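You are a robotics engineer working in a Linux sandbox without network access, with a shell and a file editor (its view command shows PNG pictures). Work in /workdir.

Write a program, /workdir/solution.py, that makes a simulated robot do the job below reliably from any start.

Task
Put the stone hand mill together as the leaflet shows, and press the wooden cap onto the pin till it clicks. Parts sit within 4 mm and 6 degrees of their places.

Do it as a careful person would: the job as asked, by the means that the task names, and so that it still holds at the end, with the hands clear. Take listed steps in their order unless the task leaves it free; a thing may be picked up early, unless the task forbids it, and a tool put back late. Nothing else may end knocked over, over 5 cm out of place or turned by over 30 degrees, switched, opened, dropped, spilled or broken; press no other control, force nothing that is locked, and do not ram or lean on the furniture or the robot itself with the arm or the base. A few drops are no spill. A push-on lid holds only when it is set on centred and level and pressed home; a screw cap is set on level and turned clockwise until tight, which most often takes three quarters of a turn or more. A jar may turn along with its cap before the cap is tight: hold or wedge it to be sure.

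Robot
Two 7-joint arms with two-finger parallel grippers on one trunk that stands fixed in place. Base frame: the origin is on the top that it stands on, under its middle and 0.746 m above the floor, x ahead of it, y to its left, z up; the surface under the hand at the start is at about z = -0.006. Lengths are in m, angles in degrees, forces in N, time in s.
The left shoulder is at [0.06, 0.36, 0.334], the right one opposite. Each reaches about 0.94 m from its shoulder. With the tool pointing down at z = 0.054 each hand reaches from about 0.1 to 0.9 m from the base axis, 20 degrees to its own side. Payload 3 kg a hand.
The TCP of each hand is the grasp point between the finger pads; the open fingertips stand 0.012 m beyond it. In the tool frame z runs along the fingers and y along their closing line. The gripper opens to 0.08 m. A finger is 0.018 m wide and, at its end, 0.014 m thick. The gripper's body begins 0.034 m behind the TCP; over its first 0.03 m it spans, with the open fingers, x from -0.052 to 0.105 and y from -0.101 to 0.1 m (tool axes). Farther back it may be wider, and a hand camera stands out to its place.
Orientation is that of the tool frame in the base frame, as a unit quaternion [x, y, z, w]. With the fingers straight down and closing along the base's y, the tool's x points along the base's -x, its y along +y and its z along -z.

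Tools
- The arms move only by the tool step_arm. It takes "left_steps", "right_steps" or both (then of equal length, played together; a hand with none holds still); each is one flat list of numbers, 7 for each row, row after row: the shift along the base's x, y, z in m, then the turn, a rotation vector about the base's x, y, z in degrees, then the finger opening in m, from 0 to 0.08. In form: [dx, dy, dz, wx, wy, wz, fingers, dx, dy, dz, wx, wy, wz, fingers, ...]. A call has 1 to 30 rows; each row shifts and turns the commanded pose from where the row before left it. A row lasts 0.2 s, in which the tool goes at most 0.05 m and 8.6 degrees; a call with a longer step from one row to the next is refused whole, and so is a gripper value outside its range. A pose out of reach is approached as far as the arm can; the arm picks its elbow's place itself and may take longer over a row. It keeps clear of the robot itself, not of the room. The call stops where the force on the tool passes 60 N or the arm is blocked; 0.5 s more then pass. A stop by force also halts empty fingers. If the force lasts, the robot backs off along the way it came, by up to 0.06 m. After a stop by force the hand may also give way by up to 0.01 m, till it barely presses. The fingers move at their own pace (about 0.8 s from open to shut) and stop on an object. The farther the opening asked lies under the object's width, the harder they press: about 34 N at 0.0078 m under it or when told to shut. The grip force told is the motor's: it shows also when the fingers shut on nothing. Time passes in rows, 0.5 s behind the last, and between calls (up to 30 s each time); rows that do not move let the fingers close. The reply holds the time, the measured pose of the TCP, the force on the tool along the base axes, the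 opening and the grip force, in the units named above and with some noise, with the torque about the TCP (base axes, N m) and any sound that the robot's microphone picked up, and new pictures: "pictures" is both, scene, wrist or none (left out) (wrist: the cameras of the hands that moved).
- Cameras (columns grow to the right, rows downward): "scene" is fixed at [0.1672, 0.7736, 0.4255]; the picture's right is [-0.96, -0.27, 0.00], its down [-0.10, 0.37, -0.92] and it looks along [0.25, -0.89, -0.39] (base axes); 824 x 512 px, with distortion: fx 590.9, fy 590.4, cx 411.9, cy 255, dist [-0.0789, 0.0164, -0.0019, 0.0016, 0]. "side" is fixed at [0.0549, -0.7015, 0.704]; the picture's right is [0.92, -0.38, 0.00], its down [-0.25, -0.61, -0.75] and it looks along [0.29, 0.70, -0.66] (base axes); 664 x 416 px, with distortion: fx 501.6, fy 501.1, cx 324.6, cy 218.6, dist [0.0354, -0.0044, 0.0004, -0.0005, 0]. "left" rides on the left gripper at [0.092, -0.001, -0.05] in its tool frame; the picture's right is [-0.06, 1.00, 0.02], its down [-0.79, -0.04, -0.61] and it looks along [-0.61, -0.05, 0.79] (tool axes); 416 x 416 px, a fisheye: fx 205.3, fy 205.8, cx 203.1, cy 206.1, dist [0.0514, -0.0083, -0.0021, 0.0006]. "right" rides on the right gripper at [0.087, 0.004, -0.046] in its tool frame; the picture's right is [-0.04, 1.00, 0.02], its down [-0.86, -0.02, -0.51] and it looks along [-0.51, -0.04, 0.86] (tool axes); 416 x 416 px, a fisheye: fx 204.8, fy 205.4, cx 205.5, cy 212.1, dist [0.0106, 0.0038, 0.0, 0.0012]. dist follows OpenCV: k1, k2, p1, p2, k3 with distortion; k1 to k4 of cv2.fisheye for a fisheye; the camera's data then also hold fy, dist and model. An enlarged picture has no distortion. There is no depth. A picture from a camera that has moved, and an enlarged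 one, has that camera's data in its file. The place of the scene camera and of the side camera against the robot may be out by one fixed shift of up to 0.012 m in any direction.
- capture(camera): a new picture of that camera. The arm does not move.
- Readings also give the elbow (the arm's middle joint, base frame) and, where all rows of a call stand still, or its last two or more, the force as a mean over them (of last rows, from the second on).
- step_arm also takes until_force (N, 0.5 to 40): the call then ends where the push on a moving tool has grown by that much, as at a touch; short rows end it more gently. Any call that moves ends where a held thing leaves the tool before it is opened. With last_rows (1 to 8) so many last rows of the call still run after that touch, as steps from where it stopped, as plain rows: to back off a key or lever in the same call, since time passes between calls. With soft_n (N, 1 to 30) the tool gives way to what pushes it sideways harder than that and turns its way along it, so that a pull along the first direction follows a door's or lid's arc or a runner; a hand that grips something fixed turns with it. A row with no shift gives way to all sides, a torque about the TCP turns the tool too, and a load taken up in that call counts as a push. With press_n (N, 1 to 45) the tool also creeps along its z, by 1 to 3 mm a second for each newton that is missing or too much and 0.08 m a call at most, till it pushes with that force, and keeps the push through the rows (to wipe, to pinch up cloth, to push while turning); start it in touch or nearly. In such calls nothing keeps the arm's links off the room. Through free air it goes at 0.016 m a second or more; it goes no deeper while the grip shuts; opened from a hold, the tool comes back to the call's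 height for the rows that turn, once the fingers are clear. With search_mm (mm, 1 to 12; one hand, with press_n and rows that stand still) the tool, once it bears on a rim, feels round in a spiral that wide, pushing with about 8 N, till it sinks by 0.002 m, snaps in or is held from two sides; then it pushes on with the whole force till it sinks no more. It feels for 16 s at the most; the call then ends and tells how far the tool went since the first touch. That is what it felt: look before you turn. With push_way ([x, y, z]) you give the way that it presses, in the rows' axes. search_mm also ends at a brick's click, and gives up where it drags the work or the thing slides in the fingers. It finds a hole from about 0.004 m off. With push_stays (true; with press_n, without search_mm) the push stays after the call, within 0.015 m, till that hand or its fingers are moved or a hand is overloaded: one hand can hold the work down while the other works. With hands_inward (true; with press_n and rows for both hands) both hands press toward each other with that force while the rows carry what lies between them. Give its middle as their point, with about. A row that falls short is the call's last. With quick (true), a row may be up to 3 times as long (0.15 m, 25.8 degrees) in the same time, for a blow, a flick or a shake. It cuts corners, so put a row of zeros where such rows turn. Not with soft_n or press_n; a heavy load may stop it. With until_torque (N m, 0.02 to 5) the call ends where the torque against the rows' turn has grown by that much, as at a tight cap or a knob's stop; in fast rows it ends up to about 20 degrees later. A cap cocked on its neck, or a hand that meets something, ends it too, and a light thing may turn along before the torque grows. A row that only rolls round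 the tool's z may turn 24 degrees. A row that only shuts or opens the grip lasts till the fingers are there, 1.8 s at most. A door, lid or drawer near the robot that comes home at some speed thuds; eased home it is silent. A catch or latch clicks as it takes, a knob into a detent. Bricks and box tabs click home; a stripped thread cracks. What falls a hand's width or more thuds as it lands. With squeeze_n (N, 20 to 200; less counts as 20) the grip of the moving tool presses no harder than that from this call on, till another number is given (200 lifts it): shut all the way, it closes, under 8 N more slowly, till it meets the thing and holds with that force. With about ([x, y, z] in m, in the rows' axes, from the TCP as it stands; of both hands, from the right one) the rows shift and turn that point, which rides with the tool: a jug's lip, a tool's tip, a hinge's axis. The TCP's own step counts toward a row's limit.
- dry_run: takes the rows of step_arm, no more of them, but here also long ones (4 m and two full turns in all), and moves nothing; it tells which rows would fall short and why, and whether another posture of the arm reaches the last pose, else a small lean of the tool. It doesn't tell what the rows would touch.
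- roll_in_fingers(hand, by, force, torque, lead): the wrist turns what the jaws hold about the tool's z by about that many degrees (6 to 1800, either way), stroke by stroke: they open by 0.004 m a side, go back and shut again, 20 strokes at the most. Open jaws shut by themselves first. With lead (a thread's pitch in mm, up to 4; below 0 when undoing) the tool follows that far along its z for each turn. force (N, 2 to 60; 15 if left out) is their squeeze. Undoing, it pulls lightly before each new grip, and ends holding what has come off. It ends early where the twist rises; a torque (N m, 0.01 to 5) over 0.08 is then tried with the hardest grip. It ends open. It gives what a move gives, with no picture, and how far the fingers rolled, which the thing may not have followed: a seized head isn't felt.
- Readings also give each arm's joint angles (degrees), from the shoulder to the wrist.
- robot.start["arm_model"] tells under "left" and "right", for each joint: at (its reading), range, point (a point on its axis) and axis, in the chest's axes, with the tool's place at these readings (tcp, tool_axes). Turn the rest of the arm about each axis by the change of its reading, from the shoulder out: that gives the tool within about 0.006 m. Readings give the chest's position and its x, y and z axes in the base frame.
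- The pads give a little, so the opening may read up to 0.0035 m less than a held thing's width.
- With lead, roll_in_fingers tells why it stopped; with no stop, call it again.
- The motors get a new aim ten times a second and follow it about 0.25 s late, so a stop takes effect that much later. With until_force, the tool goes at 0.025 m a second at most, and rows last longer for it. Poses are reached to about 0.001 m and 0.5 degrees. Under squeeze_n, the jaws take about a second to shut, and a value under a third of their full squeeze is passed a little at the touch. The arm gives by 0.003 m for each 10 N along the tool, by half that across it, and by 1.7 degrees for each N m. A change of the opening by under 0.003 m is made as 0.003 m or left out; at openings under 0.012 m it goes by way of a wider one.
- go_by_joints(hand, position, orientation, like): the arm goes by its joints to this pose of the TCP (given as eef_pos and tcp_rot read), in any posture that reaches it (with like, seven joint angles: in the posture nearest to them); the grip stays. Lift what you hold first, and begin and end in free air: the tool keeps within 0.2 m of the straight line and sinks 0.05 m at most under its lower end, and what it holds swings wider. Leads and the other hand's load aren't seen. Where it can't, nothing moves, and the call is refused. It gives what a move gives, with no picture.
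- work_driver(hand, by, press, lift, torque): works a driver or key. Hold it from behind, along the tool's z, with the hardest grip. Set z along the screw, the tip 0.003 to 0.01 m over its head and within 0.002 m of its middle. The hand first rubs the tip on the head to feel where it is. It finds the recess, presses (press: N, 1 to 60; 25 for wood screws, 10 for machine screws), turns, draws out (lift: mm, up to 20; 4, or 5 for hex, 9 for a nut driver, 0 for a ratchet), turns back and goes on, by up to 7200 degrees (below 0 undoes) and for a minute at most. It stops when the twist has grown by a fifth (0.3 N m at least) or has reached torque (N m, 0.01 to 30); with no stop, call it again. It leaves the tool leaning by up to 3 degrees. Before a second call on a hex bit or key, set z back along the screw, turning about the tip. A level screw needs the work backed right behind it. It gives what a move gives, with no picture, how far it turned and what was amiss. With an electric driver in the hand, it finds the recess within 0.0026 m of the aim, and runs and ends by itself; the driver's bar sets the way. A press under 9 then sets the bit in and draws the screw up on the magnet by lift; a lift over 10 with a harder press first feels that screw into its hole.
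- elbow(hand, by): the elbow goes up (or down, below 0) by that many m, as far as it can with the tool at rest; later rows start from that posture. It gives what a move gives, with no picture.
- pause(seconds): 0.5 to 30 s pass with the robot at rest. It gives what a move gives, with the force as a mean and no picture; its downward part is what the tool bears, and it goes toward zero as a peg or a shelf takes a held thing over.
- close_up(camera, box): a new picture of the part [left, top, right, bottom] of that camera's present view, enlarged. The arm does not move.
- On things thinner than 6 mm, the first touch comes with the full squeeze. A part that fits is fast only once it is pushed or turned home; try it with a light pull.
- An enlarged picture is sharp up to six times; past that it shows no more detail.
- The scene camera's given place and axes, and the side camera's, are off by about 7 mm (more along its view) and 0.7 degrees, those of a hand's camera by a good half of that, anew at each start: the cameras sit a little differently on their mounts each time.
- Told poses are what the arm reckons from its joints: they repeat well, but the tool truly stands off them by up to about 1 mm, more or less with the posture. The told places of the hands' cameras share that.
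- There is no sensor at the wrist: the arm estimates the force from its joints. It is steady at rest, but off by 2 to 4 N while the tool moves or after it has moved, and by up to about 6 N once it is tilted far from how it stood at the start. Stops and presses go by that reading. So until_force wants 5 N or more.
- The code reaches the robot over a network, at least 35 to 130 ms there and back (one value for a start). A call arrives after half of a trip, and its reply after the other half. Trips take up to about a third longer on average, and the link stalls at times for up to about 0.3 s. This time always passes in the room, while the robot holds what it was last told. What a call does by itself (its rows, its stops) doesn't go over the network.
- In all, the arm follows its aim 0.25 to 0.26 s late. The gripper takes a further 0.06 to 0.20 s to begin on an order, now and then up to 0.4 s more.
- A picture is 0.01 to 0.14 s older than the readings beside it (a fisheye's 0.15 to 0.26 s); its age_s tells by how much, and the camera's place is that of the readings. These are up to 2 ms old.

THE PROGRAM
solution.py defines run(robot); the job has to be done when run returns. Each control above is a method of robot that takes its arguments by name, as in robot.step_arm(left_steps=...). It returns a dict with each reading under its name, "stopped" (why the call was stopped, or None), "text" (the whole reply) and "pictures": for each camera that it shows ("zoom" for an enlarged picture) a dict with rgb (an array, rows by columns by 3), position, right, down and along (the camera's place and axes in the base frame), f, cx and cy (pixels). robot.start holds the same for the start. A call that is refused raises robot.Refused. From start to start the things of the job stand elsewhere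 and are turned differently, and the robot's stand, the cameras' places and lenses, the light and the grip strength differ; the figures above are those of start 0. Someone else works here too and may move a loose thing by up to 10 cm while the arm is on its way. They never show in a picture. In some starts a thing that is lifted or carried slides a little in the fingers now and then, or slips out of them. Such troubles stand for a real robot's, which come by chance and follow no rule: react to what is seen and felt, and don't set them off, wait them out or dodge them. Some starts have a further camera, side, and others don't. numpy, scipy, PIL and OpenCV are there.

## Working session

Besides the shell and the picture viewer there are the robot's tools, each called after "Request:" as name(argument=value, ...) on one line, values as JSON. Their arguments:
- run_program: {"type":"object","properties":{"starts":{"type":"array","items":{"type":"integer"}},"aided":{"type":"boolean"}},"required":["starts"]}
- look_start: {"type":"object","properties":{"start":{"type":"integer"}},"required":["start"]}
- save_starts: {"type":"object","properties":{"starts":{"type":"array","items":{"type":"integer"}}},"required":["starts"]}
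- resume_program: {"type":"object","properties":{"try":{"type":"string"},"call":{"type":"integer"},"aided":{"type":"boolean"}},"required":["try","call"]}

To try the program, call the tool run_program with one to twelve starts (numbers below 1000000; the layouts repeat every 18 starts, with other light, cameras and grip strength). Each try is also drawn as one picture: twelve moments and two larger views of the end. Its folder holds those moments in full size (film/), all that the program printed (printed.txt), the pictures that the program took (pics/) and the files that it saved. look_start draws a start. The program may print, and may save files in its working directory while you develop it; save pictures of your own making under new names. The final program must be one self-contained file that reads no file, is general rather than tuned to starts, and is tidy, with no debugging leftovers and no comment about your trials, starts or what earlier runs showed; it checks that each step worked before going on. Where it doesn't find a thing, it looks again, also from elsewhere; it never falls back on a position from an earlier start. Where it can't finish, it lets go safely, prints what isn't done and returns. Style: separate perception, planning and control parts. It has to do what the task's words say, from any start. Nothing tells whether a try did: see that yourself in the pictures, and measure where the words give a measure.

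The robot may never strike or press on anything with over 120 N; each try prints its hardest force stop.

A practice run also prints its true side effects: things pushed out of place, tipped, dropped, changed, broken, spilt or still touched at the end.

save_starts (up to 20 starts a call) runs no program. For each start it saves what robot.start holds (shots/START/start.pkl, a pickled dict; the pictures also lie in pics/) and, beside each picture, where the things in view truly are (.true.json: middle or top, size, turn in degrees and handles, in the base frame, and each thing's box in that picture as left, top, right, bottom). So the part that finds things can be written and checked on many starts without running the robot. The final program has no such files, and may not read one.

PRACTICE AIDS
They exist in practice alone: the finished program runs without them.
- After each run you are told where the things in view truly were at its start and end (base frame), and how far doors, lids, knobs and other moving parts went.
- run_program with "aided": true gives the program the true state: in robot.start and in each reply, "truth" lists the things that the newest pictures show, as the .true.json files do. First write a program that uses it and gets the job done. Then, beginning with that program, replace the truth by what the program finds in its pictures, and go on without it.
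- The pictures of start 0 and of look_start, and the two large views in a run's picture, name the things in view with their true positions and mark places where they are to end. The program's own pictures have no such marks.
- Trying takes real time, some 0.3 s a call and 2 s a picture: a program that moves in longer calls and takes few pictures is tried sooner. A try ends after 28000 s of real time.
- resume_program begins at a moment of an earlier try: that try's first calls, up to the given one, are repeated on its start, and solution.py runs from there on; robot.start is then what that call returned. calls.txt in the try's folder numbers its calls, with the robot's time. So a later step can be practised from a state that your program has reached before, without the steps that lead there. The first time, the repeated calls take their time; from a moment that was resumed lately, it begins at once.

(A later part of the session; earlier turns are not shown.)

```bash
cd /workdir && cat src/d_planning.py
```

```text
# ======================================================================================
# Planning
# ======================================================================================

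UPPER_ARM, FOREARM, ELBOW_OFFSET, WRIST_LENGTH, WRIST_OFFSET = 0.316, 0.384, 0.0825, 0.207, 0.088
COLUMN_RADIUS, PLINTH_HEIGHT, SHOULDER_RADIUS = 0.078, 0.17, 0.065
SELF_MARGIN, HAND_MARGIN = 0.024, 0.019
TRAVEL_HEIGHT, SHORT_HOP, ELBOW_ROOM = 0.125, 0.1, 0.22
WAY_DOWN = (0.14, 0.07, 0)
WORK_HALF_WIDTH = 0.57
MOST_LEAN = 72

# The cost of an easy move, and those above which a move, and a grip, are taken only if nothing else will do.
EASY, AWKWARD, SHAKY = 3, 24, 9

# The parts in the leaflet's order, each with the part that carries it and its place on that part.
SEATS = {
    "pin": ("base", (0, 0, BORE_FLOOR)),
    "stone": ("base", (0, 0, BED_HEIGHT)),
    "bridge": ("stone", (0, 0, STONE_HEIGHT - SLOT_DEPTH)),
    "cap": ("base", (0, 0, BORE_FLOOR + PIN_SHOULDER)),
    "handle": ("stone", (0, HANDLE_OFFSET, STONE_HEIGHT - HANDLE_HOLE_DEPTH)),
}
MOST_SKEW = {"pin": 6, "stone": 1.5, "bridge": 4, "cap": 10, "handle": 5}
TAKERS = {"pin": ["base"], "stone": ["base"], "bridge": ["stone", "pin"], "cap": ["pin"], "handle": ["stone"]}


@dataclass(frozen=True)
class Stroke:
    """How a part goes in (mm): its way from the first touch, how short of home it is let go,
    how much shorter it may stop, and the push (N) that ends the stroke."""
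    way: float
    short: float
    allowance: float
    force: float = 8


STROKES = {"pin": Stroke(24, 0.5, 12), "stone": Stroke(47.6, 6, 3, force=18), "bridge": Stroke(27.6, 3.5, 3),
           "cap": Stroke(9, 0, 5), "handle": Stroke(HANDLE_HOLE_DEPTH, 0.5, 10)}


def signed_angle(a, b, about):
    return np.degrees(np.arctan2(dot(np.cross(a, b), about), dot(a, b)))


def barrier(value, easy, limit):
    """A cost that grows from zero at easy to four at the limit, and is infinite beyond it."""
    part = np.maximum((value - easy) / (limit - easy), 0)
    return np.where(part <= 1, 4 * part ** 2, np.inf)


def corner(a, b, opposite):
    """A triangle's angle (rad) between its sides a and b."""
    return np.arccos(np.clip((a * a + b * b - opposite ** 2) / (2 * a * b), -1, 1))


def away_from(thing, tool):
    """The level direction from a thing's middle to the hand."""
    return unit((origin(tool) - thing.middle) * (X + Y))


def is_among(pose, poses):
    """Whether the pose is much like one of the others."""
    return any(length((origin(pose) - origin(other)) / [1, 1, 4]) < 0.03 and length(turn_between(pose, other)) < 10
               for other in poses)


def mast_distance(points):
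    """The distances to the mast, which stands on a wide foot between the arms and leans back."""
    radius = np.interp(points[:, 2], (0.1, 0.15), (0.08, 0.02 + SELF_MARGIN))
    return length(points[:, :2] + np.outer(points[:, 2], (0.15, 0))) - radius


class Limb:
    """How an arm moves and what room its hand takes up. A posture is a row of seven joint angles.

    barred lists the poses that the arm has failed to get to, fumbled those in which a grip has failed."""

    def __init__(self, shoulder, model, camera):
        self.shoulder, self.camera = shoulder, camera
        self.signs = np.where(np.arange(7) % 2, 1, np.sign(model["axis"][0][2]))
        low, high = model["range"][6]
        self.rolls = self.signs[6] * np.arange(low + 12, high - 12, 4)
        self.hand, self.wrist = hand_points(), wrist_points() * [1, self.signs[0], 1]
        self.camera_body = camera_points(origin(camera.told_mount))
        self.barred, self.fumbled = [], []

    def bearing(self, point):
        return heading(point - self.shoulder)

    def tool(self, posture):
        links = [self.shoulder, 0 * Z, 0 * Z, (ELBOW_OFFSET, 0, UPPER_ARM), (-ELBOW_OFFSET, 0, FOREARM), 0 * Z,
                 (-WRIST_OFFSET, 0, WRIST_LENGTH)]
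        pose = np.eye(4)
        for link, angle, joint in zip(links, posture * self.signs, (Z, Y, Z, Y, Z, Y, Z)):
            pose = pose @ shift(link) @ turn(angle * joint)
        return pose

    def postures(self, tool, heights):
        """Rough postures and their strain, for the pose raised by each height and for each roll of the hand."""
        roll = np.radians(self.rolls)[:, None]
        hinge = np.sin(roll) * tool[:3, 0] + np.cos(roll) * tool[:3, 1]
        wrist = (origin(tool) - self.shoulder - WRIST_LENGTH * axis(tool) + np.array(heights)[:, None, None] * Z
                 + WRIST_OFFSET * (np.cos(roll) * tool[:3, 0] - np.sin(roll) * tool[:3, 1]))
        reach, ahead = length(wrist)[..., None], unit(wrist)
        upper, fore = np.hypot(UPPER_ARM, ELBOW_OFFSET), np.hypot(FOREARM, ELBOW_OFFSET)
        rise = corner(upper, reach, fore) + np.arctan(ELBOW_OFFSET / UPPER_ARM)
        fall = corner(fore, reach, upper) + np.arctan(ELBOW_OFFSET / FOREARM)

        # The elbow has to swing round the line to the wrist till the forearm stands square to the hinge.
        normal = np.cross(ahead, hinge)
        aside = dot(ahead, hinge) / np.tan(fall) / np.maximum(length(normal)[..., None], 1e-6)
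        normal, aside = unit(normal), np.clip(aside, -1, 1)
        elbow = aside * np.cross(normal, ahead) + np.sqrt(1 - aside ** 2) * normal * np.sign(normal[..., 2:])
        elbow_axis, forearm = np.cross(elbow, ahead), np.cos(fall) * ahead - np.sin(fall) * elbow

        out = length(wrist[..., :2])[..., None]
        bend = np.degrees(rise + fall)
        twist, flex = signed_angle(elbow_axis, hinge, forearm), signed_angle(forearm, axis(tool), hinge)
        bearing = np.degrees(np.arctan2(wrist[..., 1:2], wrist[..., :1]))
        stoop = np.degrees(np.arctan2(out, wrist[..., 2:]) - rise)
        strain = (barrier(np.abs(elbow_axis[..., 2:]), 0, 0.3) + barrier(np.abs(aside), 0.8, 0.99)
                  + barrier(bend, 163, 172) + barrier(bend, 125, 45) + barrier(out, 0.23, 0.198)
                  + barrier(np.abs(twist), 0, 152) + barrier(flex, -8, -26) + (roll / 2.5) ** 2)
        angles = np.broadcast_arrays(bearing, stoop, 0, bend, twist, flex, self.rolls[:, None])
        return np.concatenate(angles, -1) * self.signs, strain[..., 0]

    def stances(self, tool, heights):
        """The easiest rough postures for the pose, raised by each height in turn, and their strain."""
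        postures, strain = self.postures(tool, heights)
        best = strain.max(0).argmin()
        return postures[:, best], np.inf if is_among(tool, self.barred + self.fumbled) else strain[:, best].max()

    def stance(self, tool, heights=(0,)):
        """The same for the last height alone."""
        postures, strain = self.stances(tool, heights)
        return postures[-1], strain

    def settle(self, tool, near, same_roll):
        """The posture that reaches the pose exactly and lies nearest to the given one."""
        def errors(posture):
            pose = self.tool(posture)
            return [*(origin(pose) - origin(tool)) / MM, *turn_between(tool, pose) * 4,
                    *(posture - near) * [0.01, 0.01, 0.01, 0.01, 0.01, 0.01, 0.01 + 0.1 * same_roll]]
        return least_squares(errors, near, method="lm", xtol=1e-4).x

    def body(self, posture):
        """Points on the hand (less its fingers), its camera and the wrist, in the tool frame."""
        flex, roll = (posture * self.signs)[5:]
        wrist = turn(-roll * Z) @ shift([WRIST_OFFSET, 0, -WRIST_LENGTH]) @ turn(-flex * Y)
        return np.concatenate([self.hand, self.camera_body, apply(wrist, self.wrist)])

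    def aim(self, target, distance, twist, pitch, line):
        """The tool pose whose camera has the target at this distance along a line of sight of its own."""
        pose = turn(self.bearing(target) * Z) @ turn(pitch * Y) @ turn(twist * Z) @ FINGERS_DOWN
        return shift(target - apply(pose @ self.camera.mount, unit(line) * distance)) @ pose


class Scene:
    """What is known of the table and the things on it.

    dead_ends lists poses of parts from which no hand could take them further."""

    def __init__(self, shoulders, midline):
        self.columns = np.array(shoulders)[:, :2]
        self.things, self.dead_ends = {}, []
        self.table, self.scale, self.midline = 0.0, 1.0, midline

    @property
    def free_height(self):
        """The height above which only things that are already known can be met."""
        return self.table + (TRAVEL_HEIGHT if "leaflet" in self.things else SHAPES["leaflet"].height * MM + 0.03)

    @property
    def far_edge(self):
        """The leaflet stands at the back of the table; a wall may follow right behind it."""
        leaflet = self.things.get("leaflet")
        return leaflet.pose[0, 3] + leaflet.shape.high[0] * MM if leaflet else 0.7

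    def add(self, *things):
        self.things.update((thing.kind, thing) for thing in things)

    def others(self, *kinds):
        return [thing for kind, thing in self.things.items() if kind not in kinds]

    def column_distance(self, points):
        return np.minimum(*(np.hypot(points[:, 0] - x, points[:, 1] - y) for x, y in self.columns)) - COLUMN_RADIUS

    def leeway(self, points):
        """The distances from the points to the table's edges, the robot's columns and its mast."""
        to_columns = self.column_distance(points) - SELF_MARGIN / 2 * (points[:, 2] < PLINTH_HEIGHT)
        return np.min([self.far_edge - points[:, 0], WORK_HALF_WIDTH - np.abs(points[:, 1] - self.midline),
                       to_columns, mast_distance(points)], 0)

    def clearance(self, points, *ignored, enough=0.03):
        """The least distance from the points to the table, to what bounds it and to the things."""
        least = min(enough, points[:, 2].min() - self.table, self.leeway(points).min())
        for thing in self.others(*ignored):
            near = points[length(points - thing.middle) < thing.extent + least]
            least = thing.distance(near).min(initial=least)
        return least

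    def spots(self, levels=(0,)):
        """A grid over the work area, at these heights above the table (nominal millimetres)."""
        grid = lattice(np.arange(CELL, self.far_edge - CELL, CELL),
                       self.midline + span_of(WORK_HALF_WIDTH - CELL / 2, CELL),
                       self.table + np.array(levels) * self.scale * MM)
        return grid[self.column_distance(grid) > 0]

    def resting_spots(self):
        """Where a loose part may rest: on the table, on a board, or on the mill."""
        base = self.things["base"]
        high = self.spots((BORE_FLOOR, BED_HEIGHT, BED_HEIGHT + STONE_HEIGHT - 4, BORE_FLOOR + PIN_SHOULDER))
        return np.concatenate([self.spots((0, BOARD_SIZE[2])), high[length((high - base.middle)[:, :2]) < 0.11]])

    def is_over_bed(self, thing):
        return length((thing.middle - self.things["base"].middle)[:2]) < STONE_RADIUS * self.scale * MM

    def is_round_pin(self, stone):
        return length(origin(stone.pose) - origin(self.seat("stone"))) < EYE_RADIUS * stone.mm

    def seat(self, kind):
        """The pose that a part has in the finished mill."""
        carrier, place = SEATS[kind]
        return self.things[carrier].pose @ shift(np.array(place) * self.scale * MM)

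    def is_seated(self, kind):
        if kind not in self.things or SEATS[kind][0] not in self.things:
            return False
        thing = self.things[kind]
        goal = thing.at(self.seat(kind))
        skew = thing.tilt
        if kind == "bridge":
            skew = min(angle_between(sign * thing.pose[:3, 0], goal.pose[:3, 0]) for sign in (1, -1))
        return length((thing.middle - goal.middle) / [4, 4, 3]) < MM and skew < MOST_SKEW[kind]

    def is_capped(self):
        """Whether the cap sits on the pin's tip, pressed home or not."""
        cap = self.things.get("cap")
        if cap is None:
            return False
        offset = origin(cap.pose) - origin(self.seat("cap"))
        return length(offset[:2]) < 4 * MM and abs(offset[2]) < 12 * MM and cap.tilt < 15

    def seated_poses(self, thing):
        if thing.kind == "bridge":
            turns = [0 * Z, 180 * Z, 180 * X, 180 * Y]
        elif thing.kind == "stone" and self.is_round_pin(thing):
            turns = [(heading(thing.pose[:3, 0]) - heading(self.seat("stone")[:3, 0])) * Z]
        else:
            turns = [angle * Z for angle in range(0, 360, 15)]
        seated = thing.at(self.seat(thing.kind))
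        return [seated.moved(turn_about(seated.middle, seated.pose[:3, :3] @ degrees)) for degrees in turns]


def arm_clearance(scene, limb, tool, posture, *ignored):
    """The room round the hand, its camera and the wrist, less the margin that the robot keeps from itself."""
    body = apply(tool, limb.body(posture))
    other_shoulder = limb.shoulder * [1, -1, 1] + np.outer([-1, 0, 1], SHOULDER_RADIUS * Y)
    return min(scene.clearance(body, *ignored), scene.column_distance(apply(tool, limb.hand)).min() - HAND_MARGIN,
               length(body[:, None] - other_shoulder).min() - SHOULDER_RADIUS - SELF_MARGIN / 2)


def joint_line(postures, step):
    """Postures on the way through the given ones, between which no big joint turns by more than the step."""
    for start, end in zip(postures, postures[1:]):
        count = int(np.abs((end - start) / [1, 1, 1, 1, 2, 2, 2]).max() / step) + 1
        yield from np.linspace(start, end, count + 1)[1:]


def crossing(scene, limb, posture, goal, carried, sink=0.0, low=False):
    """Postures that lead over the things, from straight above the hand to straight above the goal.

    carried are the points of the fingers and their load, in the tool frame; sink tells how much
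    lower than the goal the hand is to go later. A low way stays near the table where there is ample room.
    Gives None if there is no such way."""
    def room(posture):
        tool = limb.tool(posture)
        return min(arm_clearance(scene, limb, tool, posture), scene.clearance(apply(tool, carried)),
                   np.inf if low else apply(tool, points)[:, 2].min() - scene.free_height + 0.022)

    def ways(first, last):
        yield [first, last]
        halfway = limb.tool((first + last) / 2)
        inward = (origin(start) + origin(goal)) / 2 - origin(halfway) - 0.04 * X
        via = limb.settle(shift(inward * (X + Y)) @ halfway, (first + last) / 2, False)
        if limb.stance(limb.tool(via))[1] < np.inf:
            yield [first, via, last]

    start, points = limb.tool(posture), np.concatenate([limb.hand, limb.camera_body, carried])
    for level in range(-3 if low else 0, 10):
        floor = scene.free_height + 0.025 * level
        up, down = (max(floor - apply(pose, points)[:, 2].min(), 0) for pose in (start, goal))
        (_, at_goal, above), strain = limb.stances(goal, (-sink, 0, down))
        if strain == np.inf or arm_clearance(scene, limb, goal, at_goal) < 0:
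            break
        first = limb.settle(shift(up * Z) @ start, posture, False)
        last = limb.settle(shift(down * Z) @ goal, above, True)
< truncated lines 299-463 >
...nch.width, WIDE_OPEN, pinch.cost + 1)


def grips(scene, thing):
    if thing.kind == "stone":
        return list(stone_grips(scene, thing))
    obstacles = scene.others(thing.kind)
    pinches = list((bar_pinches if thing.kind == "bridge" else round_pinches)(thing, obstacles))
    tight = [replace(pinch, opening=pinch.opening - PLAY + TIGHT_PLAY, cost=pinch.cost + 4) for pinch in pinches]
    if thing.kind == "cap":
        tight += [shoved for pinch in tight for shoved in shoving(pinch, obstacles)]
    return [replace(pinch, tool=pinch.tool @ turn(pitch * Y) @ shift(-np.array([x, 0, z]) * MM), cost=pinch.cost + cost)
            for pinch in pinches + tight if pinch.opening <= WIDE_OPEN for pitch in range(-55, 56, 11)
            for x, z, cost in PAD_CONTACTS if x == 0 or abs(pitch) > 20]


def lean_cost(tool, most_lean=MOST_LEAN):
    lean = angle_between(axis(tool), -Z)
    return (lean / 22) ** 2 if lean < most_lean else np.inf


def posture_cost(limb, tool):
    """How awkward it is for the arm to come down to a pose; infinite where it cannot."""
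    return lean_cost(tool) + limb.stance(tool, WAY_DOWN)[1]


def crowding_cost(scene, limb, tool, opening, thing):
    """How close the hand comes to anything on its way down to a pose where it holds the thing."""
    heights = 0, 0.015, 0.04, 0.07, TRAVEL_HEIGHT
    way = [shift(height * Z) @ tool for height in heights]
    fingers = np.concatenate([apply(pose, finger_points(round(opening, 3))) for pose in way[:-1]])
    ignored = ("stone", "pin") if thing.kind == "stone" else (thing.kind,)
    cost = barrier(scene.clearance(fingers, *ignored, enough=6 * MM) / MM, 6, 1)
    if cost == np.inf or thing.distance(apply(tool, limb.hand)).min() < 3 * MM:
        return np.inf
    room = np.inf
    for pose, posture in zip(way, limb.stances(tool, heights)[0]):
        room = min(room, arm_clearance(scene, limb, pose, posture, thing.kind) / MM)
        if room < 0:
            break
    return (cost + barrier(room, 15, 5)) / 2.5


def best_plan(scene, limbs, thing, goals, most_lean, most_cost):
    """The best way to take the thing to one of the goals in one grip; None if there is none.

    Goals close by are preferred. Cheap estimates are refined only while they lead the queue."""
    def easiest_goals(side, hold):
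        alike = side, *hold[:3, :3].round(2).flat, *(origin(hold) / 0.03).round()
        if alike not in rankings:
            upright = np.flatnonzero(-goal_ups @ axis(hold) > np.cos(np.radians(most_lean)))
            costs = [(tolls[i] + posture_cost(limbs[side], goals[i].pose @ hold), i) for i in upright]
            rankings[alike] = sorted(costs)[:24] + sorted(costs)[24::5]
        return rankings[alike]

    def refinements(side, grip):
        limb, hold = limbs[side], inverse(grip.held.pose) @ grip.tool
        least = lean_cost(goals[np.argmin(goal_ups @ axis(hold))].pose @ hold, most_lean)
        yield grip.cost + lean_cost(grip.tool) + least, None
        cost = grip.cost + posture_cost(limb, grip.tool)
        yield cost + least, None
        cost += crowding_cost(scene, limb, grip.tool, grip.opening, thing)
        yield cost + least, None
        best = Plan(side, grip, thing, np.inf)
        for estimate, i in easiest_goals(side, hold):
            if cost + estimate + 1 >= best.cost:
                break
            yield cost + estimate, None
            end = goals[i].pose @ hold
            total = cost + tolls[i] + posture_cost(limb, end) + crowding_cost(scene, limb, end, grip.opening, goals[i])
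            best = min(best, Plan(side, grip, goals[i], total), key=lambda plan: plan.cost)
        yield best.cost, best

    goal_ups, rankings = np.array([goal.pose[2, :3] for goal in goals]), {}
    far = np.array([length(goal.middle - thing.middle) > SHORT_HOP for goal in goals])
    tolls = 4 * far * (not far.all())
    queue = [(grip.cost, i, None, refinements(side, grip))
             for i, (side, grip) in enumerate(itertools.product(limbs, grips(scene, thing)))]
    heapq.heapify(queue)
    while goals and queue and queue[0][0] < most_cost:
        _, i, plan, steps = heapq.heappop(queue)
        if plan:
            return plan
        cost, plan = next(steps)
        if cost < most_cost:
            heapq.heappush(queue, (cost, i, plan, steps))
    return None


def free_spots(scene, limbs, thing):
    """Free places on the table or on the plain board; those that are roomy and easy to reach come first."""
    footprint = np.concatenate([ring(0 * Z, part * (thing.extent + 0.01)) for part in (0.1, 0.5, 1)])
    grid = lattice(np.arange(0.19, scene.far_edge - 0.1, 0.025), scene.midline + span_of(0.46, 0.025), [scene.table])
    board = scene.things.get("board")
    if board:
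        on_board = board.distance(grid[:, None] + footprint + 5 * MM * Z).max(1) < 0
        grid[on_board, 2] += board.shape.height * board.mm
    spots = np.array([spot for spot in grid if scene.clearance(spot + footprint + 6 * MM * Z, thing.kind) > 4 * MM])
    headroom = np.min([other.distance(spots + 0.08 * Z) for other in scene.others(thing.kind)], 0)
    to_edges = np.minimum(scene.far_edge - spots[:, 0], WORK_HALF_WIDTH - np.abs(spots[:, 1] - scene.midline))
    crowding = np.maximum([(0.12 - headroom) / 0.02, (0.28 - to_edges) / 0.04, (0.26 - spots[:, 0]) / 0.03], 0).sum(0)
    for limb in itertools.cycle(limbs.values()):
        if crowding.min() == np.inf:
            return
        spot = spots[np.argmin(crowding + ((length((spots - limb.shoulder)[:, :2]) - 0.33) / 0.08) ** 2)]
        crowding[length(spots - spot) < 0.06] = np.inf
        yield spot


def levelled(thing):
    """The part in the nearest attitude in which it can rest on a level top."""
    ways = [*thing.pose[:3, :3].T] if thing.kind == "bridge" else [axis(thing.pose)]
    if thing.can_roll:
        ways = [unit(Z - axis(thing.pose)[2] * axis(thing.pose))]
    up = max(ways, key=lambda way: abs(way[2]))
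    return thing.moved(turn_about(thing.middle, swing(up * np.sign(up[2]), Z)))


def resting_poses(attitudes, spots):
    return [attitude.moved(turn(yaw * Z)).set_down(spot)
            for attitude in attitudes for spot in spots for yaw in range(0, 360, 20)]


def handier_attitudes(thing):
    """The attitudes that are a quarter turn at most away, and closer to the one that the part has in the mill."""
    def turned(direction, to):
        # Beside the low cap the hand has no room for a whole quarter turn; the cap tips the rest of the way.
        angle = min(angle_between(direction, to), 77 if thing.kind == "cap" else 180)
        return thing.moved(turn_about(thing.middle, angle * unit(swing(direction, to))))

    long_way, _, up = thing.pose[:3, :3].T
    if thing.kind == "bridge":
        # The hand is too wide to roll the bridge over near the table, so it goes by way of standing on end.
        way = long_way if abs(up[2]) < 0.7 and abs(long_way[2]) < 0.7 else up
        return [turned(sign * way, Z) for sign in (1, -1) if sign * way[2] > -0.5]
    if thing.tilt > 160:
        return [turned(up, (thing.pose @ turn(yaw * Z))[:3, 0]) for yaw in range(0, 360, 60)]
    return [turned(up, up * (X + Y) if thing.tilt > 100 else Z)]


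def turning_leans(thing):
    """How far the hand may lean as it takes a part for a quarter turn; below zero its camera is on top.

    The camera is underneath at one end of that turn, and leaves room for much lean only beside a tall part."""
    if thing.is_tall:
        return [45]
    return {"bridge": [-45], "cap": [-55 if thing.tilt > 135 else -33]}.get(thing.kind, [-45, 22])


def is_handy(scene, limbs, thing):
    """Whether a hand can lean in from the side from which the part gets its next quarter turn."""
    for attitude, limb, lean in itertools.product(handier_attitudes(thing), limbs.values(), turning_leans(thing)):
        rotation = turn_between(thing.pose, attitude.pose)
        if length(rotation) < 45:
            return True
        line, setback = unit(rotation), min(thing.extent / 2, 0.03)
        tool = shift(thing.middle) @ turn(-abs(lean) * line) @ closing_on(np.sign(lean) * line) @ shift(-setback * Z)
        posture, strain = limb.stance(tool, WAY_DOWN)
        if thing.kind == "bridge":
            strain += limb.stance(tool @ turn(180 * Z), WAY_DOWN)[1] - 3
        if strain < 4 and arm_clearance(scene, limb, shift(0.01 * Z) @ tool, posture, thing.kind) > 0.012:
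            return True
    return False


def staging_poses(scene, limbs, attitudes, spots):
    """Poses in which the part would lie handily, at the first few spots that have any."""
    choices = ([goal for goal in resting_poses(attitudes, [spot])
                if not is_among(goal.pose, scene.dead_ends) and is_handy(scene, limbs, levelled(goal))]
               for spot in spots)
    return sum(itertools.islice(filter(None, choices), 8), [])


# The room that a hand needs round a low part: heights, and the radius at each (mm).
HAND_ROOM = [(4, 15), (12, 22), (26, 28), (55, 60), (60, 105)]


def summits(thing):
    """Points on top of a low part on which a fingertip can bear, each with its cost."""
    if thing.kind == "bridge":
        top = thing.middle + np.abs(thing.pose[2, 1:3]) @ BRIDGE_SIZE[1:] * thing.mm / 2 * Z
        return [(top + offset * thing.mm * thing.pose[:3, 0], abs(offset) / 30) for offset in (0, 33, -33)]
    if not thing.can_roll:
        return [(thing.middle + thing.shape.height * thing.mm / 2 * Z, 0)]
    return [(thing.on_axis(height) + diameter * thing.mm / 2 * Z, 2 * thing.shape.radius - diameter)
            for height, diameter, _ in WAISTS[thing.kind] if height > 5]


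def touches(thing):
    """Ways to bear on a low part with the shut fingertips or with one of the open ones: flat, or by an edge."""
    leans, fingers = (0, 18, 30), (0, 1, -1)
    for (summit, cost), yaw, lean, finger in itertools.product(summits(thing), range(0, 360, 15), leans, fingers):
        tip = np.array([PAD_WIDTH / 2 * (lean > 0), finger * (WIDE_OPEN / 2 + 7 * MM), FINGERTIP])
        tool = shift(summit) @ turn(yaw * Z) @ FINGERS_DOWN @ turn(-lean * Y) @ shift(-tip)
        yield Grip(tool, thing, 0, abs(finger) * WIDE_OPEN, cost + 3 * abs(finger))


def pulls(scene, thing):
    """Strokes of a fingertip that win room round a part, at some angle to its length.

    Gives that angle, the cost, the finger's offset at the start, the part set back by its lag, and its goal.
    A part that rolls goes only half as far as the finger, which has to stop before it runs off."""
    def hindrance(offset):
        distances = [scene.leeway(room + offset), *(other.distance(room + offset) for other in others)]
        return np.mean(np.min(distances, 0) < 0)

    others, outline = scene.others(thing.kind), thing.surface()[::7] * (X + Y) + thing.foot[2] * Z
    room = np.concatenate([outline + point * MM for height, radius in HAND_ROOM for point in ring(height * Z, radius)])
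    ahead, before = heading(axis(thing.pose) if thing.can_roll else thing.pose[:3, 0]), hindrance(0 * Z)
    across = thing.can_roll * apply(turn(ahead * Z), Y)
    for angle, lead in itertools.product(range(0, 360, 30), (0, -6 * MM, 6 * MM)):
        way = apply(turn((ahead + angle) * Z), X)
        lag = (way @ across) * across / 2
        stroke = min(0.04, (PAD_WIDTH / 2 + MM - lead) / max(length(lag), 0.01))
        goal, after = thing.moved(shift(stroke * (way - lag))), hindrance(stroke * (way - lag))
        if after < 0.95 * before and goal.overlap(others) < thing.overlap(others) + 0.002:
            yield angle, 20 * after / before, lead * way, thing.moved(shift(-stroke * lag)), goal


def best_drag(scene, limbs, thing):
    """The way to draw a part out of a tight spot that wins the most room with the least awkward hand, if any.

    Under a fingertip that does not lie flat a part would tip over, unless it is drawn lengthwise."""
    def awkwardness(side, opening, *tools):
        cost = sum(posture_cost(limbs[side], tool) for tool in tools)
        return cost + sum(crowding_cost(scene, limbs[side], tool, opening, thing) for tool in tools if cost < np.inf)

    strokes, plans = list(pulls(scene, thing)), []
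    for side, touch in itertools.product(limbs, touches(thing)):
        cost, flat = touch.cost + awkwardness(side, touch.opening, touch.tool), lean_cost(touch.tool) < 0.1
        plans += [Plan(side, replace(touch, tool=shift(lead) @ touch.tool, held=held), goal, cost + extra)
                  for angle, extra, lead, held, goal in strokes
                  if cost < np.inf and (flat or (angle % 180 == 0 and thing.kind != "cap"))]
    plans.sort(key=lambda plan: plan.cost)
    return next((plan for plan in plans
                 if awkwardness(plan.side, plan.grip.opening, plan.grip.tool, plan.end) < np.inf), None)


def next_move(scene, limbs, thing):
    """The plan that takes a part into its seat, or else to a place from which it can be taken further."""
    def staged(attitudes, spots, most_cost):
        return best_plan(scene, limbs, thing, staging_poses(scene, limbs, attitudes, spots), 62, most_cost)

    lifted = shift(STROKES[thing.kind].short * thing.mm * Z)
    seats = [goal.moved(lifted) for goal in scene.seated_poses(thing)]
    most_lean, most_cost = (47, 10) if thing.kind == "bridge" else (MOST_LEAN, AWKWARD)
    direct = best_plan(scene, limbs, thing, seats, most_lean, most_cost)
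    if direct:
        return replace(direct, final=True)
    if thing.kind == "stone" and scene.is_round_pin(thing):
        return None
    free = list(free_spots(scene, limbs, thing))
    plan = staged(handier_attitudes(thing), free, AWKWARD)
    if plan and plan.cost < EASY:
        # The part is easy to take, so it is the seat that this hand cannot get to: pass it to the other.
        return staged(handier_attitudes(thing), sorted(free, key=lambda spot: abs(spot[1]))[:2], AWKWARD) or plan
    if plan:
        return plan
    scene.dead_ends.append(thing.pose)
    plan = staged([levelled(thing)], free, 2 * AWKWARD)
    if thing.kind == "stone" or thing.is_tall or (plan and plan.grip.cost < SHAKY):
        return plan
    return best_drag(scene, limbs, thing) or plan


def clearing_move(scene, limbs, thing):
    """The plan that takes another loose part out of the way of a hand that is to get at this one, if any."""
    def distance(other):
        return length((other.middle - thing.middle)[:2])

    loose = [other for other in scene.others(thing.kind) if other.kind in SEATS and not scene.is_over_bed(other)]
    for other in sorted(loose, key=lambda other: (not other.is_tall, distance(other))):
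        if distance(other) < (ELBOW_ROOM if other.is_tall else ELBOW_ROOM / 2):
            spots = [spot for spot in free_spots(scene, limbs, other) if length(spot - thing.foot) > 1.2 * ELBOW_ROOM]
            plan = best_plan(scene, limbs, other, staging_poses(scene, limbs, [levelled(other)], spots), 62, AWKWARD)
            if plan:
                return plan
    return None
```

```bash
cd /workdir && cat src/e_control.py
```

```text
# ======================================================================================
# Control
# ======================================================================================

ROW_TIME = 0.2
MOST_ROWS = 30
HOVER = 0.035
FREE_SPEED, CARRY_SPEED, NEAR_SPEED, TOUCH_SPEED = 0.2, 0.12, 0.04, 0.008

# What each arm looks for at first on its half of the table; what is missed is sought on both halves.
FIRST_SOUGHT = {"left": ["stone"], "right": ["handle", "bridge", "pin", "cap"]}


class Trouble(Exception):
    """Something did not go as planned."""


def paced(path, speed):
    """Poses along the path, one for each row, that start and end gently."""
    turn_speed = min(38, 320 * speed)
    legs = [max(length(origin(b) - origin(a)) / speed, length(turn_between(a, b)) / turn_speed, 1e-6)
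            for a, b in zip(path, path[1:])]
    times = np.cumsum([0, *legs])
    ramp = int(np.ceil(speed / NEAR_SPEED))
    count = int(np.ceil(times[-1] / ROW_TIME)) + ramp - 1
    steps = np.minimum(np.minimum(np.arange(count), np.arange(count)[::-1]) + 1, ramp)
    poses = []
    for place in np.interp(np.cumsum(steps) / steps.sum() * times[-1], times, np.arange(len(path))):
        i = min(int(place), len(path) - 2)
        poses.append(blend(path[i], path[i + 1], place - i))
    return poses


class Arm:
    """One arm with its gripper and camera.

    pose is measured, command is the pose that it hunts round; load is the held part, in the tool frame."""

    def __init__(self, robot, side):
        self.robot, self.side = robot, side
        self.heard_click = False
        self.read(robot.start)
        self.command, self.opening = self.pose, WIDE_OPEN
        self.load, self.load_gap = None, 0.0
        self.camera = HandCamera(robot.capture(camera=side)["pictures"][side], self.pose)
        model = robot.start["arm_model"][side]
        self.limb = Limb(np.add(robot.start["chest position"], model["point"][0]), model, self.camera)

    def read(self, reply):
        self.pose = shift(reply[f"{self.side}_eef_pos"])
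        self.pose[:3, :3] = Rotation.from_quat(reply[f"{self.side}_tcp_rot"]).as_matrix()
        self.gap = reply[f"{self.side}_finger_gap"]
        self.posture = np.array(reply[f"{self.side}_joint angles"])
        self.reply = reply

    def give_up(self, pose, why):
        """Note that the pose is not to be tried again, and raise the trouble."""
        self.limb.barred.append(pose)
        raise Trouble(why)

    def fumble(self, pose, why):
        """Note that a grip in this pose is to be tried again only as a last resort, and raise the trouble."""
        self.limb.fumbled.append(pose)
        raise Trouble(why)

    def steps(self, poses):
        return {f"{self.side}_steps": [float(value) for a, b in zip([self.command, *poses], poses)
                                       for value in (*(origin(b) - origin(a)), *turn_between(a, b), self.opening)]}

    def order(self, control, goal, **arguments):
        """Give the robot an order that is to bring the hand to the goal, and take in its reply."""
        self.read(control(**arguments))
        self.heard_click |= bool(re.search(r"heard:.*(snap|click)", self.reply["text"]))
        on_course = goal is not None and not self.reply["stopped"] and self.is_at(goal, 2 * MM)
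        self.command = blend(goal, self.pose, 0.35) if on_course else self.pose
        if self.load and self.has_lost_load():
            kind, self.load = self.load.kind, None
            raise Trouble(f"the {kind} slipped out of the fingers")

    def has_lost_load(self):
        """Whether the fingers have shut on nothing; where the robot tells of a loss, they get the time for that."""
        if "left the tool" in self.reply["text"]:
            self.gap = self.robot.pause(seconds=0.5)[f"{self.side}_finger_gap"]
        return self.gap < self.load_gap / 2

    def play(self, poses, **options):
        self.order(self.robot.step_arm, None if "press_n" in options else poses[-1], **self.steps(poses), **options)

    def swing(self, postures):
        """Go through the postures by the joints, or by rows where that is refused. Tells whether the way was free."""
        for posture in joint_line(postures, 45):
            pose = self.limb.tool(posture)
            try:
                self.order(self.robot.go_by_joints, pose, hand=self.side, position=origin(pose).tolist(),
                           orientation=Rotation.from_matrix(pose[:3, :3]).as_quat().tolist(), like=posture.tolist())
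            except self.robot.Refused:
                self.follow([self.limb.tool(step) for step in joint_line([self.posture, posture], 5)], CARRY_SPEED)
            if self.reply["stopped"] or not self.is_at(pose, 0.01):
                return False
        return True

    def follow(self, path, speed, **options):
        """Go along the path. Tells whether the arm came to its end without being stopped."""
        poses = paced([self.command, *path], speed)
        for first in range(0, len(poses), MOST_ROWS):
            self.play(poses[first:first + MOST_ROWS], **options)
            if self.reply["stopped"]:
                return False
        return True

    def is_at(self, pose, tolerance):
        return (length(origin(pose) - origin(self.pose)) < tolerance
                and length(turn_between(self.pose, pose)) < tolerance / MM)

    def approach(self, pose, speed):
        return self.is_at(pose, 2 * MM) or self.follow([pose], speed)

    def glide(self, pose):
        """Make a short move through free air."""
        if not self.follow([pose], NEAR_SPEED):
            raise Trouble(f"the {self.side} arm was stopped")

    def creep(self, path, force=8):
        """Go slowly along the path, till something is touched. Tells whether the way was free."""
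        return self.follow(path, TOUCH_SPEED, until_force=force)

    def rise(self, height, speed=NEAR_SPEED):
        """Go straight up. After a push the arm first has to unbend, and so it may take two goes."""
        goal = shift(height * Z) @ self.command
        if self.follow([goal], speed) and not self.is_at(goal, 2 * MM):
            self.follow([goal], speed)

    def stay(self, rows, **options):
        self.play([self.command] * rows, **options)

    def set_fingers(self, opening):
        if opening != self.opening:
            self.opening = min(opening, WIDE_OPEN)
            self.stay(2)

    def carried(self):
        """Points on the fingers and their load, in the tool frame."""
        fingers = finger_points(round(max(self.gap, self.opening), 3))
        return np.concatenate([fingers, self.load.surface()]) if self.load else fingers

    def come_to_rest(self):
        """Wait till the hand stands still: a picture is older than the pose that is told with it."""
        for _ in range(5):
            before = self.pose
            self.read(self.robot.pause(seconds=0.5))
            if self.is_at(before, 0.25 * MM):
                return

    def look(self, points=None, margin=0.01):
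        """The camera's whole picture, or an enlarged one of the points."""
        self.come_to_rest()
        if points is None:
            picture = self.robot.capture(camera=self.side)["pictures"][self.side]
        else:
            box = self.camera.frame(self.pose, points, margin)
            picture = self.robot.close_up(camera=self.side, box=box)["pictures"]["zoom"]
        return View(picture, self.camera, self.gap)


class Crew:
    """The two arms: one works while the other waits high above the table."""

    def __init__(self, robot):
        self.arms = {side: Arm(robot, side) for side in ("right", "left")}
        self.limbs = {side: arm.limb for side, arm in self.arms.items()}
        self.scene = Scene([limb.shoulder for limb in self.limbs.values()],
                           np.mean([arm.pose[1, 3] for arm in self.arms.values()]))
        self.working = None

    def heard_click(self):
        return any(arm.heard_click for arm in self.arms.values())

    def raise_hands(self):
        for arm in self.arms.values():
            points = apply(arm.pose, np.concatenate([arm.limb.body(arm.posture), arm.carried()]))
            arm.approach(shift(max(self.scene.free_height - points[:, 2].min(), 0) * Z) @ arm.pose, CARRY_SPEED)

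    def move(self, arm, goal, sink=0.0):
        """Take the arm to a pose in free air, from which it is to sink further. Tells whether there was a way."""
        speed, points = CARRY_SPEED if arm.load else FREE_SPEED, np.concatenate([arm.limb.hand, arm.carried()])
        sideways = length((apply(goal, points) - apply(arm.pose, points))[:, :2]).max()
        if sideways < 0.045 and goal[2, 3] > arm.pose[2, 3] - 0.01:
            free = arm.follow([goal], speed)
        else:
            low = arm.load is not None and length(origin(goal) - origin(arm.pose)) < 1.3 * SHORT_HOP
            postures = crossing(self.scene, arm.limb, arm.posture, goal, arm.carried(), sink, low)
            if postures is None:
                return False
            try:
                free = (arm.approach(arm.limb.tool(postures[0]), speed) and arm.swing([arm.posture, *postures[1:]])
                        and arm.approach(goal, speed))
            except arm.robot.Refused:
                free = False
        if not free or not arm.is_at(goal, 5 * MM):
            arm.give_up(goal, f"the {arm.side} arm was stopped on its way")
        return True

    def park(self, arm):
        """Take the arm up and out of the other's way."""
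        spot = arm.limb.shoulder + 0.25 * Z
        spot[1] = np.clip(spot[1], self.scene.midline - 0.39, self.scene.midline + 0.39)
        for ahead in (0.38, 0.34, 0.42):
            pose = shift(spot + ahead * X) @ FINGERS_DOWN
            if arm.is_at(pose, 5 * MM) or self.move(arm, pose):
                return

    def call(self, arm):
        if self.working is not arm:
            self.park(next(other for other in self.arms.values() if other is not arm))
            self.working = arm

    def travel(self, arm, goal, sink=0.0):
        self.call(arm)
        return self.move(arm, goal, sink)

    def nearest_first(self, point):
        """The arms in the order in which they suit a place, with a liking for the one at work."""
        return sorted(self.arms.values(),
                      key=lambda arm: max(length((point - arm.limb.shoulder)[:2]), 0.58) - 0.02 * (arm is self.working))


class Scout:
    """Carries the cameras about and keeps the scene up to date."""

    def __init__(self, crew):
        self.crew, self.scene = crew, crew.scene
        self.surveys = itertools.count()

    def aim(self, arm, target, distance, twist, pitch, rise=0.25):
        arm.set_fingers(WIDE_OPEN)
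        poses = viewpoints(self.scene, arm.limb, target, distance, twist, pitch, rise)
        return any(self.crew.travel(arm, pose) for pose in itertools.islice(poses, 4))

    def calibrate(self, arm, height_known):
        """Calibrate the arm's camera on the base. Returns the views and the height of the base's face."""
        face, mirror = self.scene.things["base"].on_axis(BED_HEIGHT), np.sign(arm.limb.shoulder[1])
        wishes = [(0.25, 0, 0), (0.16, 70, 0), (0.17, 0, 28), (0.19, 0, -20), (0.16, -60, 0), (0.17, -120, 10)]
        views = [arm.look(face[None], 0.085) for distance, twist, pitch in wishes
                 if self.aim(arm, face, distance, mirror * twist, pitch)]
        height = calibrate(arm.camera, views, face, 0.047, height_known) if len(views) >= 4 else None
        if height is None:
            raise Trouble(f"the {arm.side} camera's views of the base do not agree")
        return views, height

    def find_base(self, arm):
        """Find the base and the leaflet from above, and take the mill's size and the table's height."""
        scene, views = self.scene, []
        for offsets in ((0.12, -0.12), (-0.3, 0, 0.3)):
            views += [arm.look() for offset in offsets
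                      if self.aim(arm, np.array([0.3, scene.midline + offset, scene.table]), 0.42, 0, 15)]
            found = overview(views, scene.spots())
            if found:
                break
        else:
            raise Trouble("the base and the leaflet are not to be seen")
        scene.add(*found)
        scene.midline = scene.things["base"].middle[1]
        close, height = self.calibrate(arm, False)
        scene.table = height - BED_HEIGHT * MM
        scene.add(*overview(views, scene.spots()))
        base = measure_base(np.array([*scene.things["base"].middle[:2], height]), close)
        if base.score < RECOGNISED:
            raise Trouble("the base could not be measured")
        scene.add(base)
        scene.table, scene.scale = base.pose[2, 3], base.scale

    def survey(self, arm):
        """Pictures of the arm's half of the table. Later surveys are taken from other places and range more widely."""
        base, mirror = origin(self.scene.things["base"].pose), np.sign(arm.limb.shoulder[1])
        repeats = next(self.surveys) // 2
        nudge = 0.025 * np.sin(repeats * np.array([2.1, 4.2, 0]))
        offsets = [(-0.05, 0.05), (0.06, 0.05), (0.06, 0.2), (-0.05, 0.2), (-0.05, 0.35), (0.06, 0.35)]
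        if repeats:
            offsets = [(-0.15, 0.15), *offsets, (0.15, 0.45), (0, 0.52), (-0.12, 0.5)]
        return [arm.look() for x, y in offsets
                if self.aim(arm, np.array([base[0] + x, self.scene.midline + mirror * y, base[2]]) + nudge,
                            0.28, 0, 20)]

    def close_views(self, subjects, margin):
        """For each subject, given as points: its enlarged pictures from two sides or more."""
        target, sides = (subjects[0].min(0) + subjects[0].max(0)) / 2, []
        for arm, twists in itertools.product(self.crew.nearest_first(target), [(75, 0, -75), (125, 38, -38, -125)]):
            way = -1 if (arm.posture * arm.limb.signs)[6] > 0 else 1
            sides += [[arm.look(points, margin) for points in subjects] for twist in twists
                      if self.aim(arm, target, 0.17, way * twist, 0, 0.08)]
            if len(sides) >= 2:
                return list(zip(*sides))
        return [() for _ in subjects]

    def inspect(self, guess):
        """What a close look shows where a thing is thought to be."""
        return identify(guess, self.close_views([guess.surface()], 0.014)[0], self.scene.others(guess.kind))

    def search(self, kind, views):
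        """Look closely at the likeliest places that a survey shows. Tells whether the thing was found."""
        scene, found = self.scene, []
        spots = scene.spots() if kind == "base" else scene.resting_spots()
        for guess in candidates(kind, [scene.scale], spots, views, scene.others(kind), 4):
            found = best_first([*found, self.inspect(guess)])
            if found[0].score > CERTAIN:
                break
        if not found or found[0].score < RECOGNISED:
            return False
        scene.add(found[0])
        return True

    def look_over(self, arm, kinds):
        """Survey the arm's half of the table for its board and these things. Tells whether all were found."""
        scene, views = self.scene, self.survey(arm)
        outward = (scene.spots()[:, 1] - scene.midline) * np.sign(arm.limb.shoulder[1])
        half = scene.spots()[(0 < outward) & (outward < WORK_HALF_WIDTH - BOARD_SIZE[1] / 2 * MM)]
        scene.add(*find_board(views, half, scene.scale, scene.others("board", "rack")))
        return all([self.search(kind, views) for kind in kinds])

    def take_stock(self):
        """Calibrate both cameras and find the things on the table."""
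        first, second = sorted(self.crew.arms.values(), key=lambda arm: abs(arm.limb.shoulder[1] - self.scene.midline))
        self.find_base(first)
        self.look_over(first, FIRST_SOUGHT[first.side])
        self.calibrate(second, True)
        self.look_over(second, FIRST_SOUGHT[second.side])
        for arm in (second, first):
            missing = [kind for kind in SEATS if kind not in self.scene.things]
            if missing:
                self.look_over(arm, missing)

    def locate(self, kind):
        """Find a thing afresh: where it was last seen, or else anywhere on the table."""
        scene = self.scene
        last = scene.things.get(kind)
        if last:
            seen = self.inspect(last)
            if seen.score > (RECOGNISED if length(seen.middle - last.middle) < 8 * MM else CERTAIN):
                scene.add(seen)
                return
        if kind != "base":
            scene.things.pop(kind, None)
        near = last.middle if last else origin(self.crew.working.pose)
        for arm in sorted(self.crew.arms.values(), key=lambda arm: (scene.midline - near[1]) * arm.limb.shoulder[1]):
            if self.look_over(arm, [kind]):
                return
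        raise Trouble(f"the {kind} is not to be found")

    def review(self):
        """Measure the base and the parts on it afresh; a part that is no longer there is sought."""
        def stayed(thing, seen, least):
            return seen.score > (least if length(seen.middle - thing.middle) < 2 * MM else RECOGNISED)

        scene = self.scene
        base, bed = scene.things["base"], Thing("stone", scene.seat("stone"), scene.scale)
        hidden = ["pin"] if scene.is_seated("pin") and scene.is_seated("stone") else []
        mounted = [thing for thing in scene.others(*hidden) if thing.kind in SEATS and scene.is_over_bed(thing)]
        small = [thing for thing in mounted if thing.kind in ("pin", "cap")]
        mill = np.concatenate([thing.surface() for thing in [bed, *mounted]])
        views, *details = self.close_views([mill, *(thing.surface() for thing in small)], 0.025)
        seen = refine(base, views, scene.others("base"))
        if not stayed(base, seen, FAINT):
            self.locate("base")
            moved = shift(scene.things["base"].middle - base.middle)
            scene.add(*(scene.things[kind].moved(moved) for kind in hidden), *(thing.moved(moved) for thing in mounted))
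            raise Trouble("the base has moved")
        scene.add(seen)
        scene.add(*(scene.things[kind].at(scene.seat(kind)) for kind in hidden))
        for thing in sorted(mounted, key=lambda thing: -thing.middle[2]):
            seen = refine(thing, dict(zip(small, details)).get(thing, views), scene.others(thing.kind))
            if stayed(thing, seen, STILL_THERE):
                scene.add(seen)
            else:
                self.locate(thing.kind)
```

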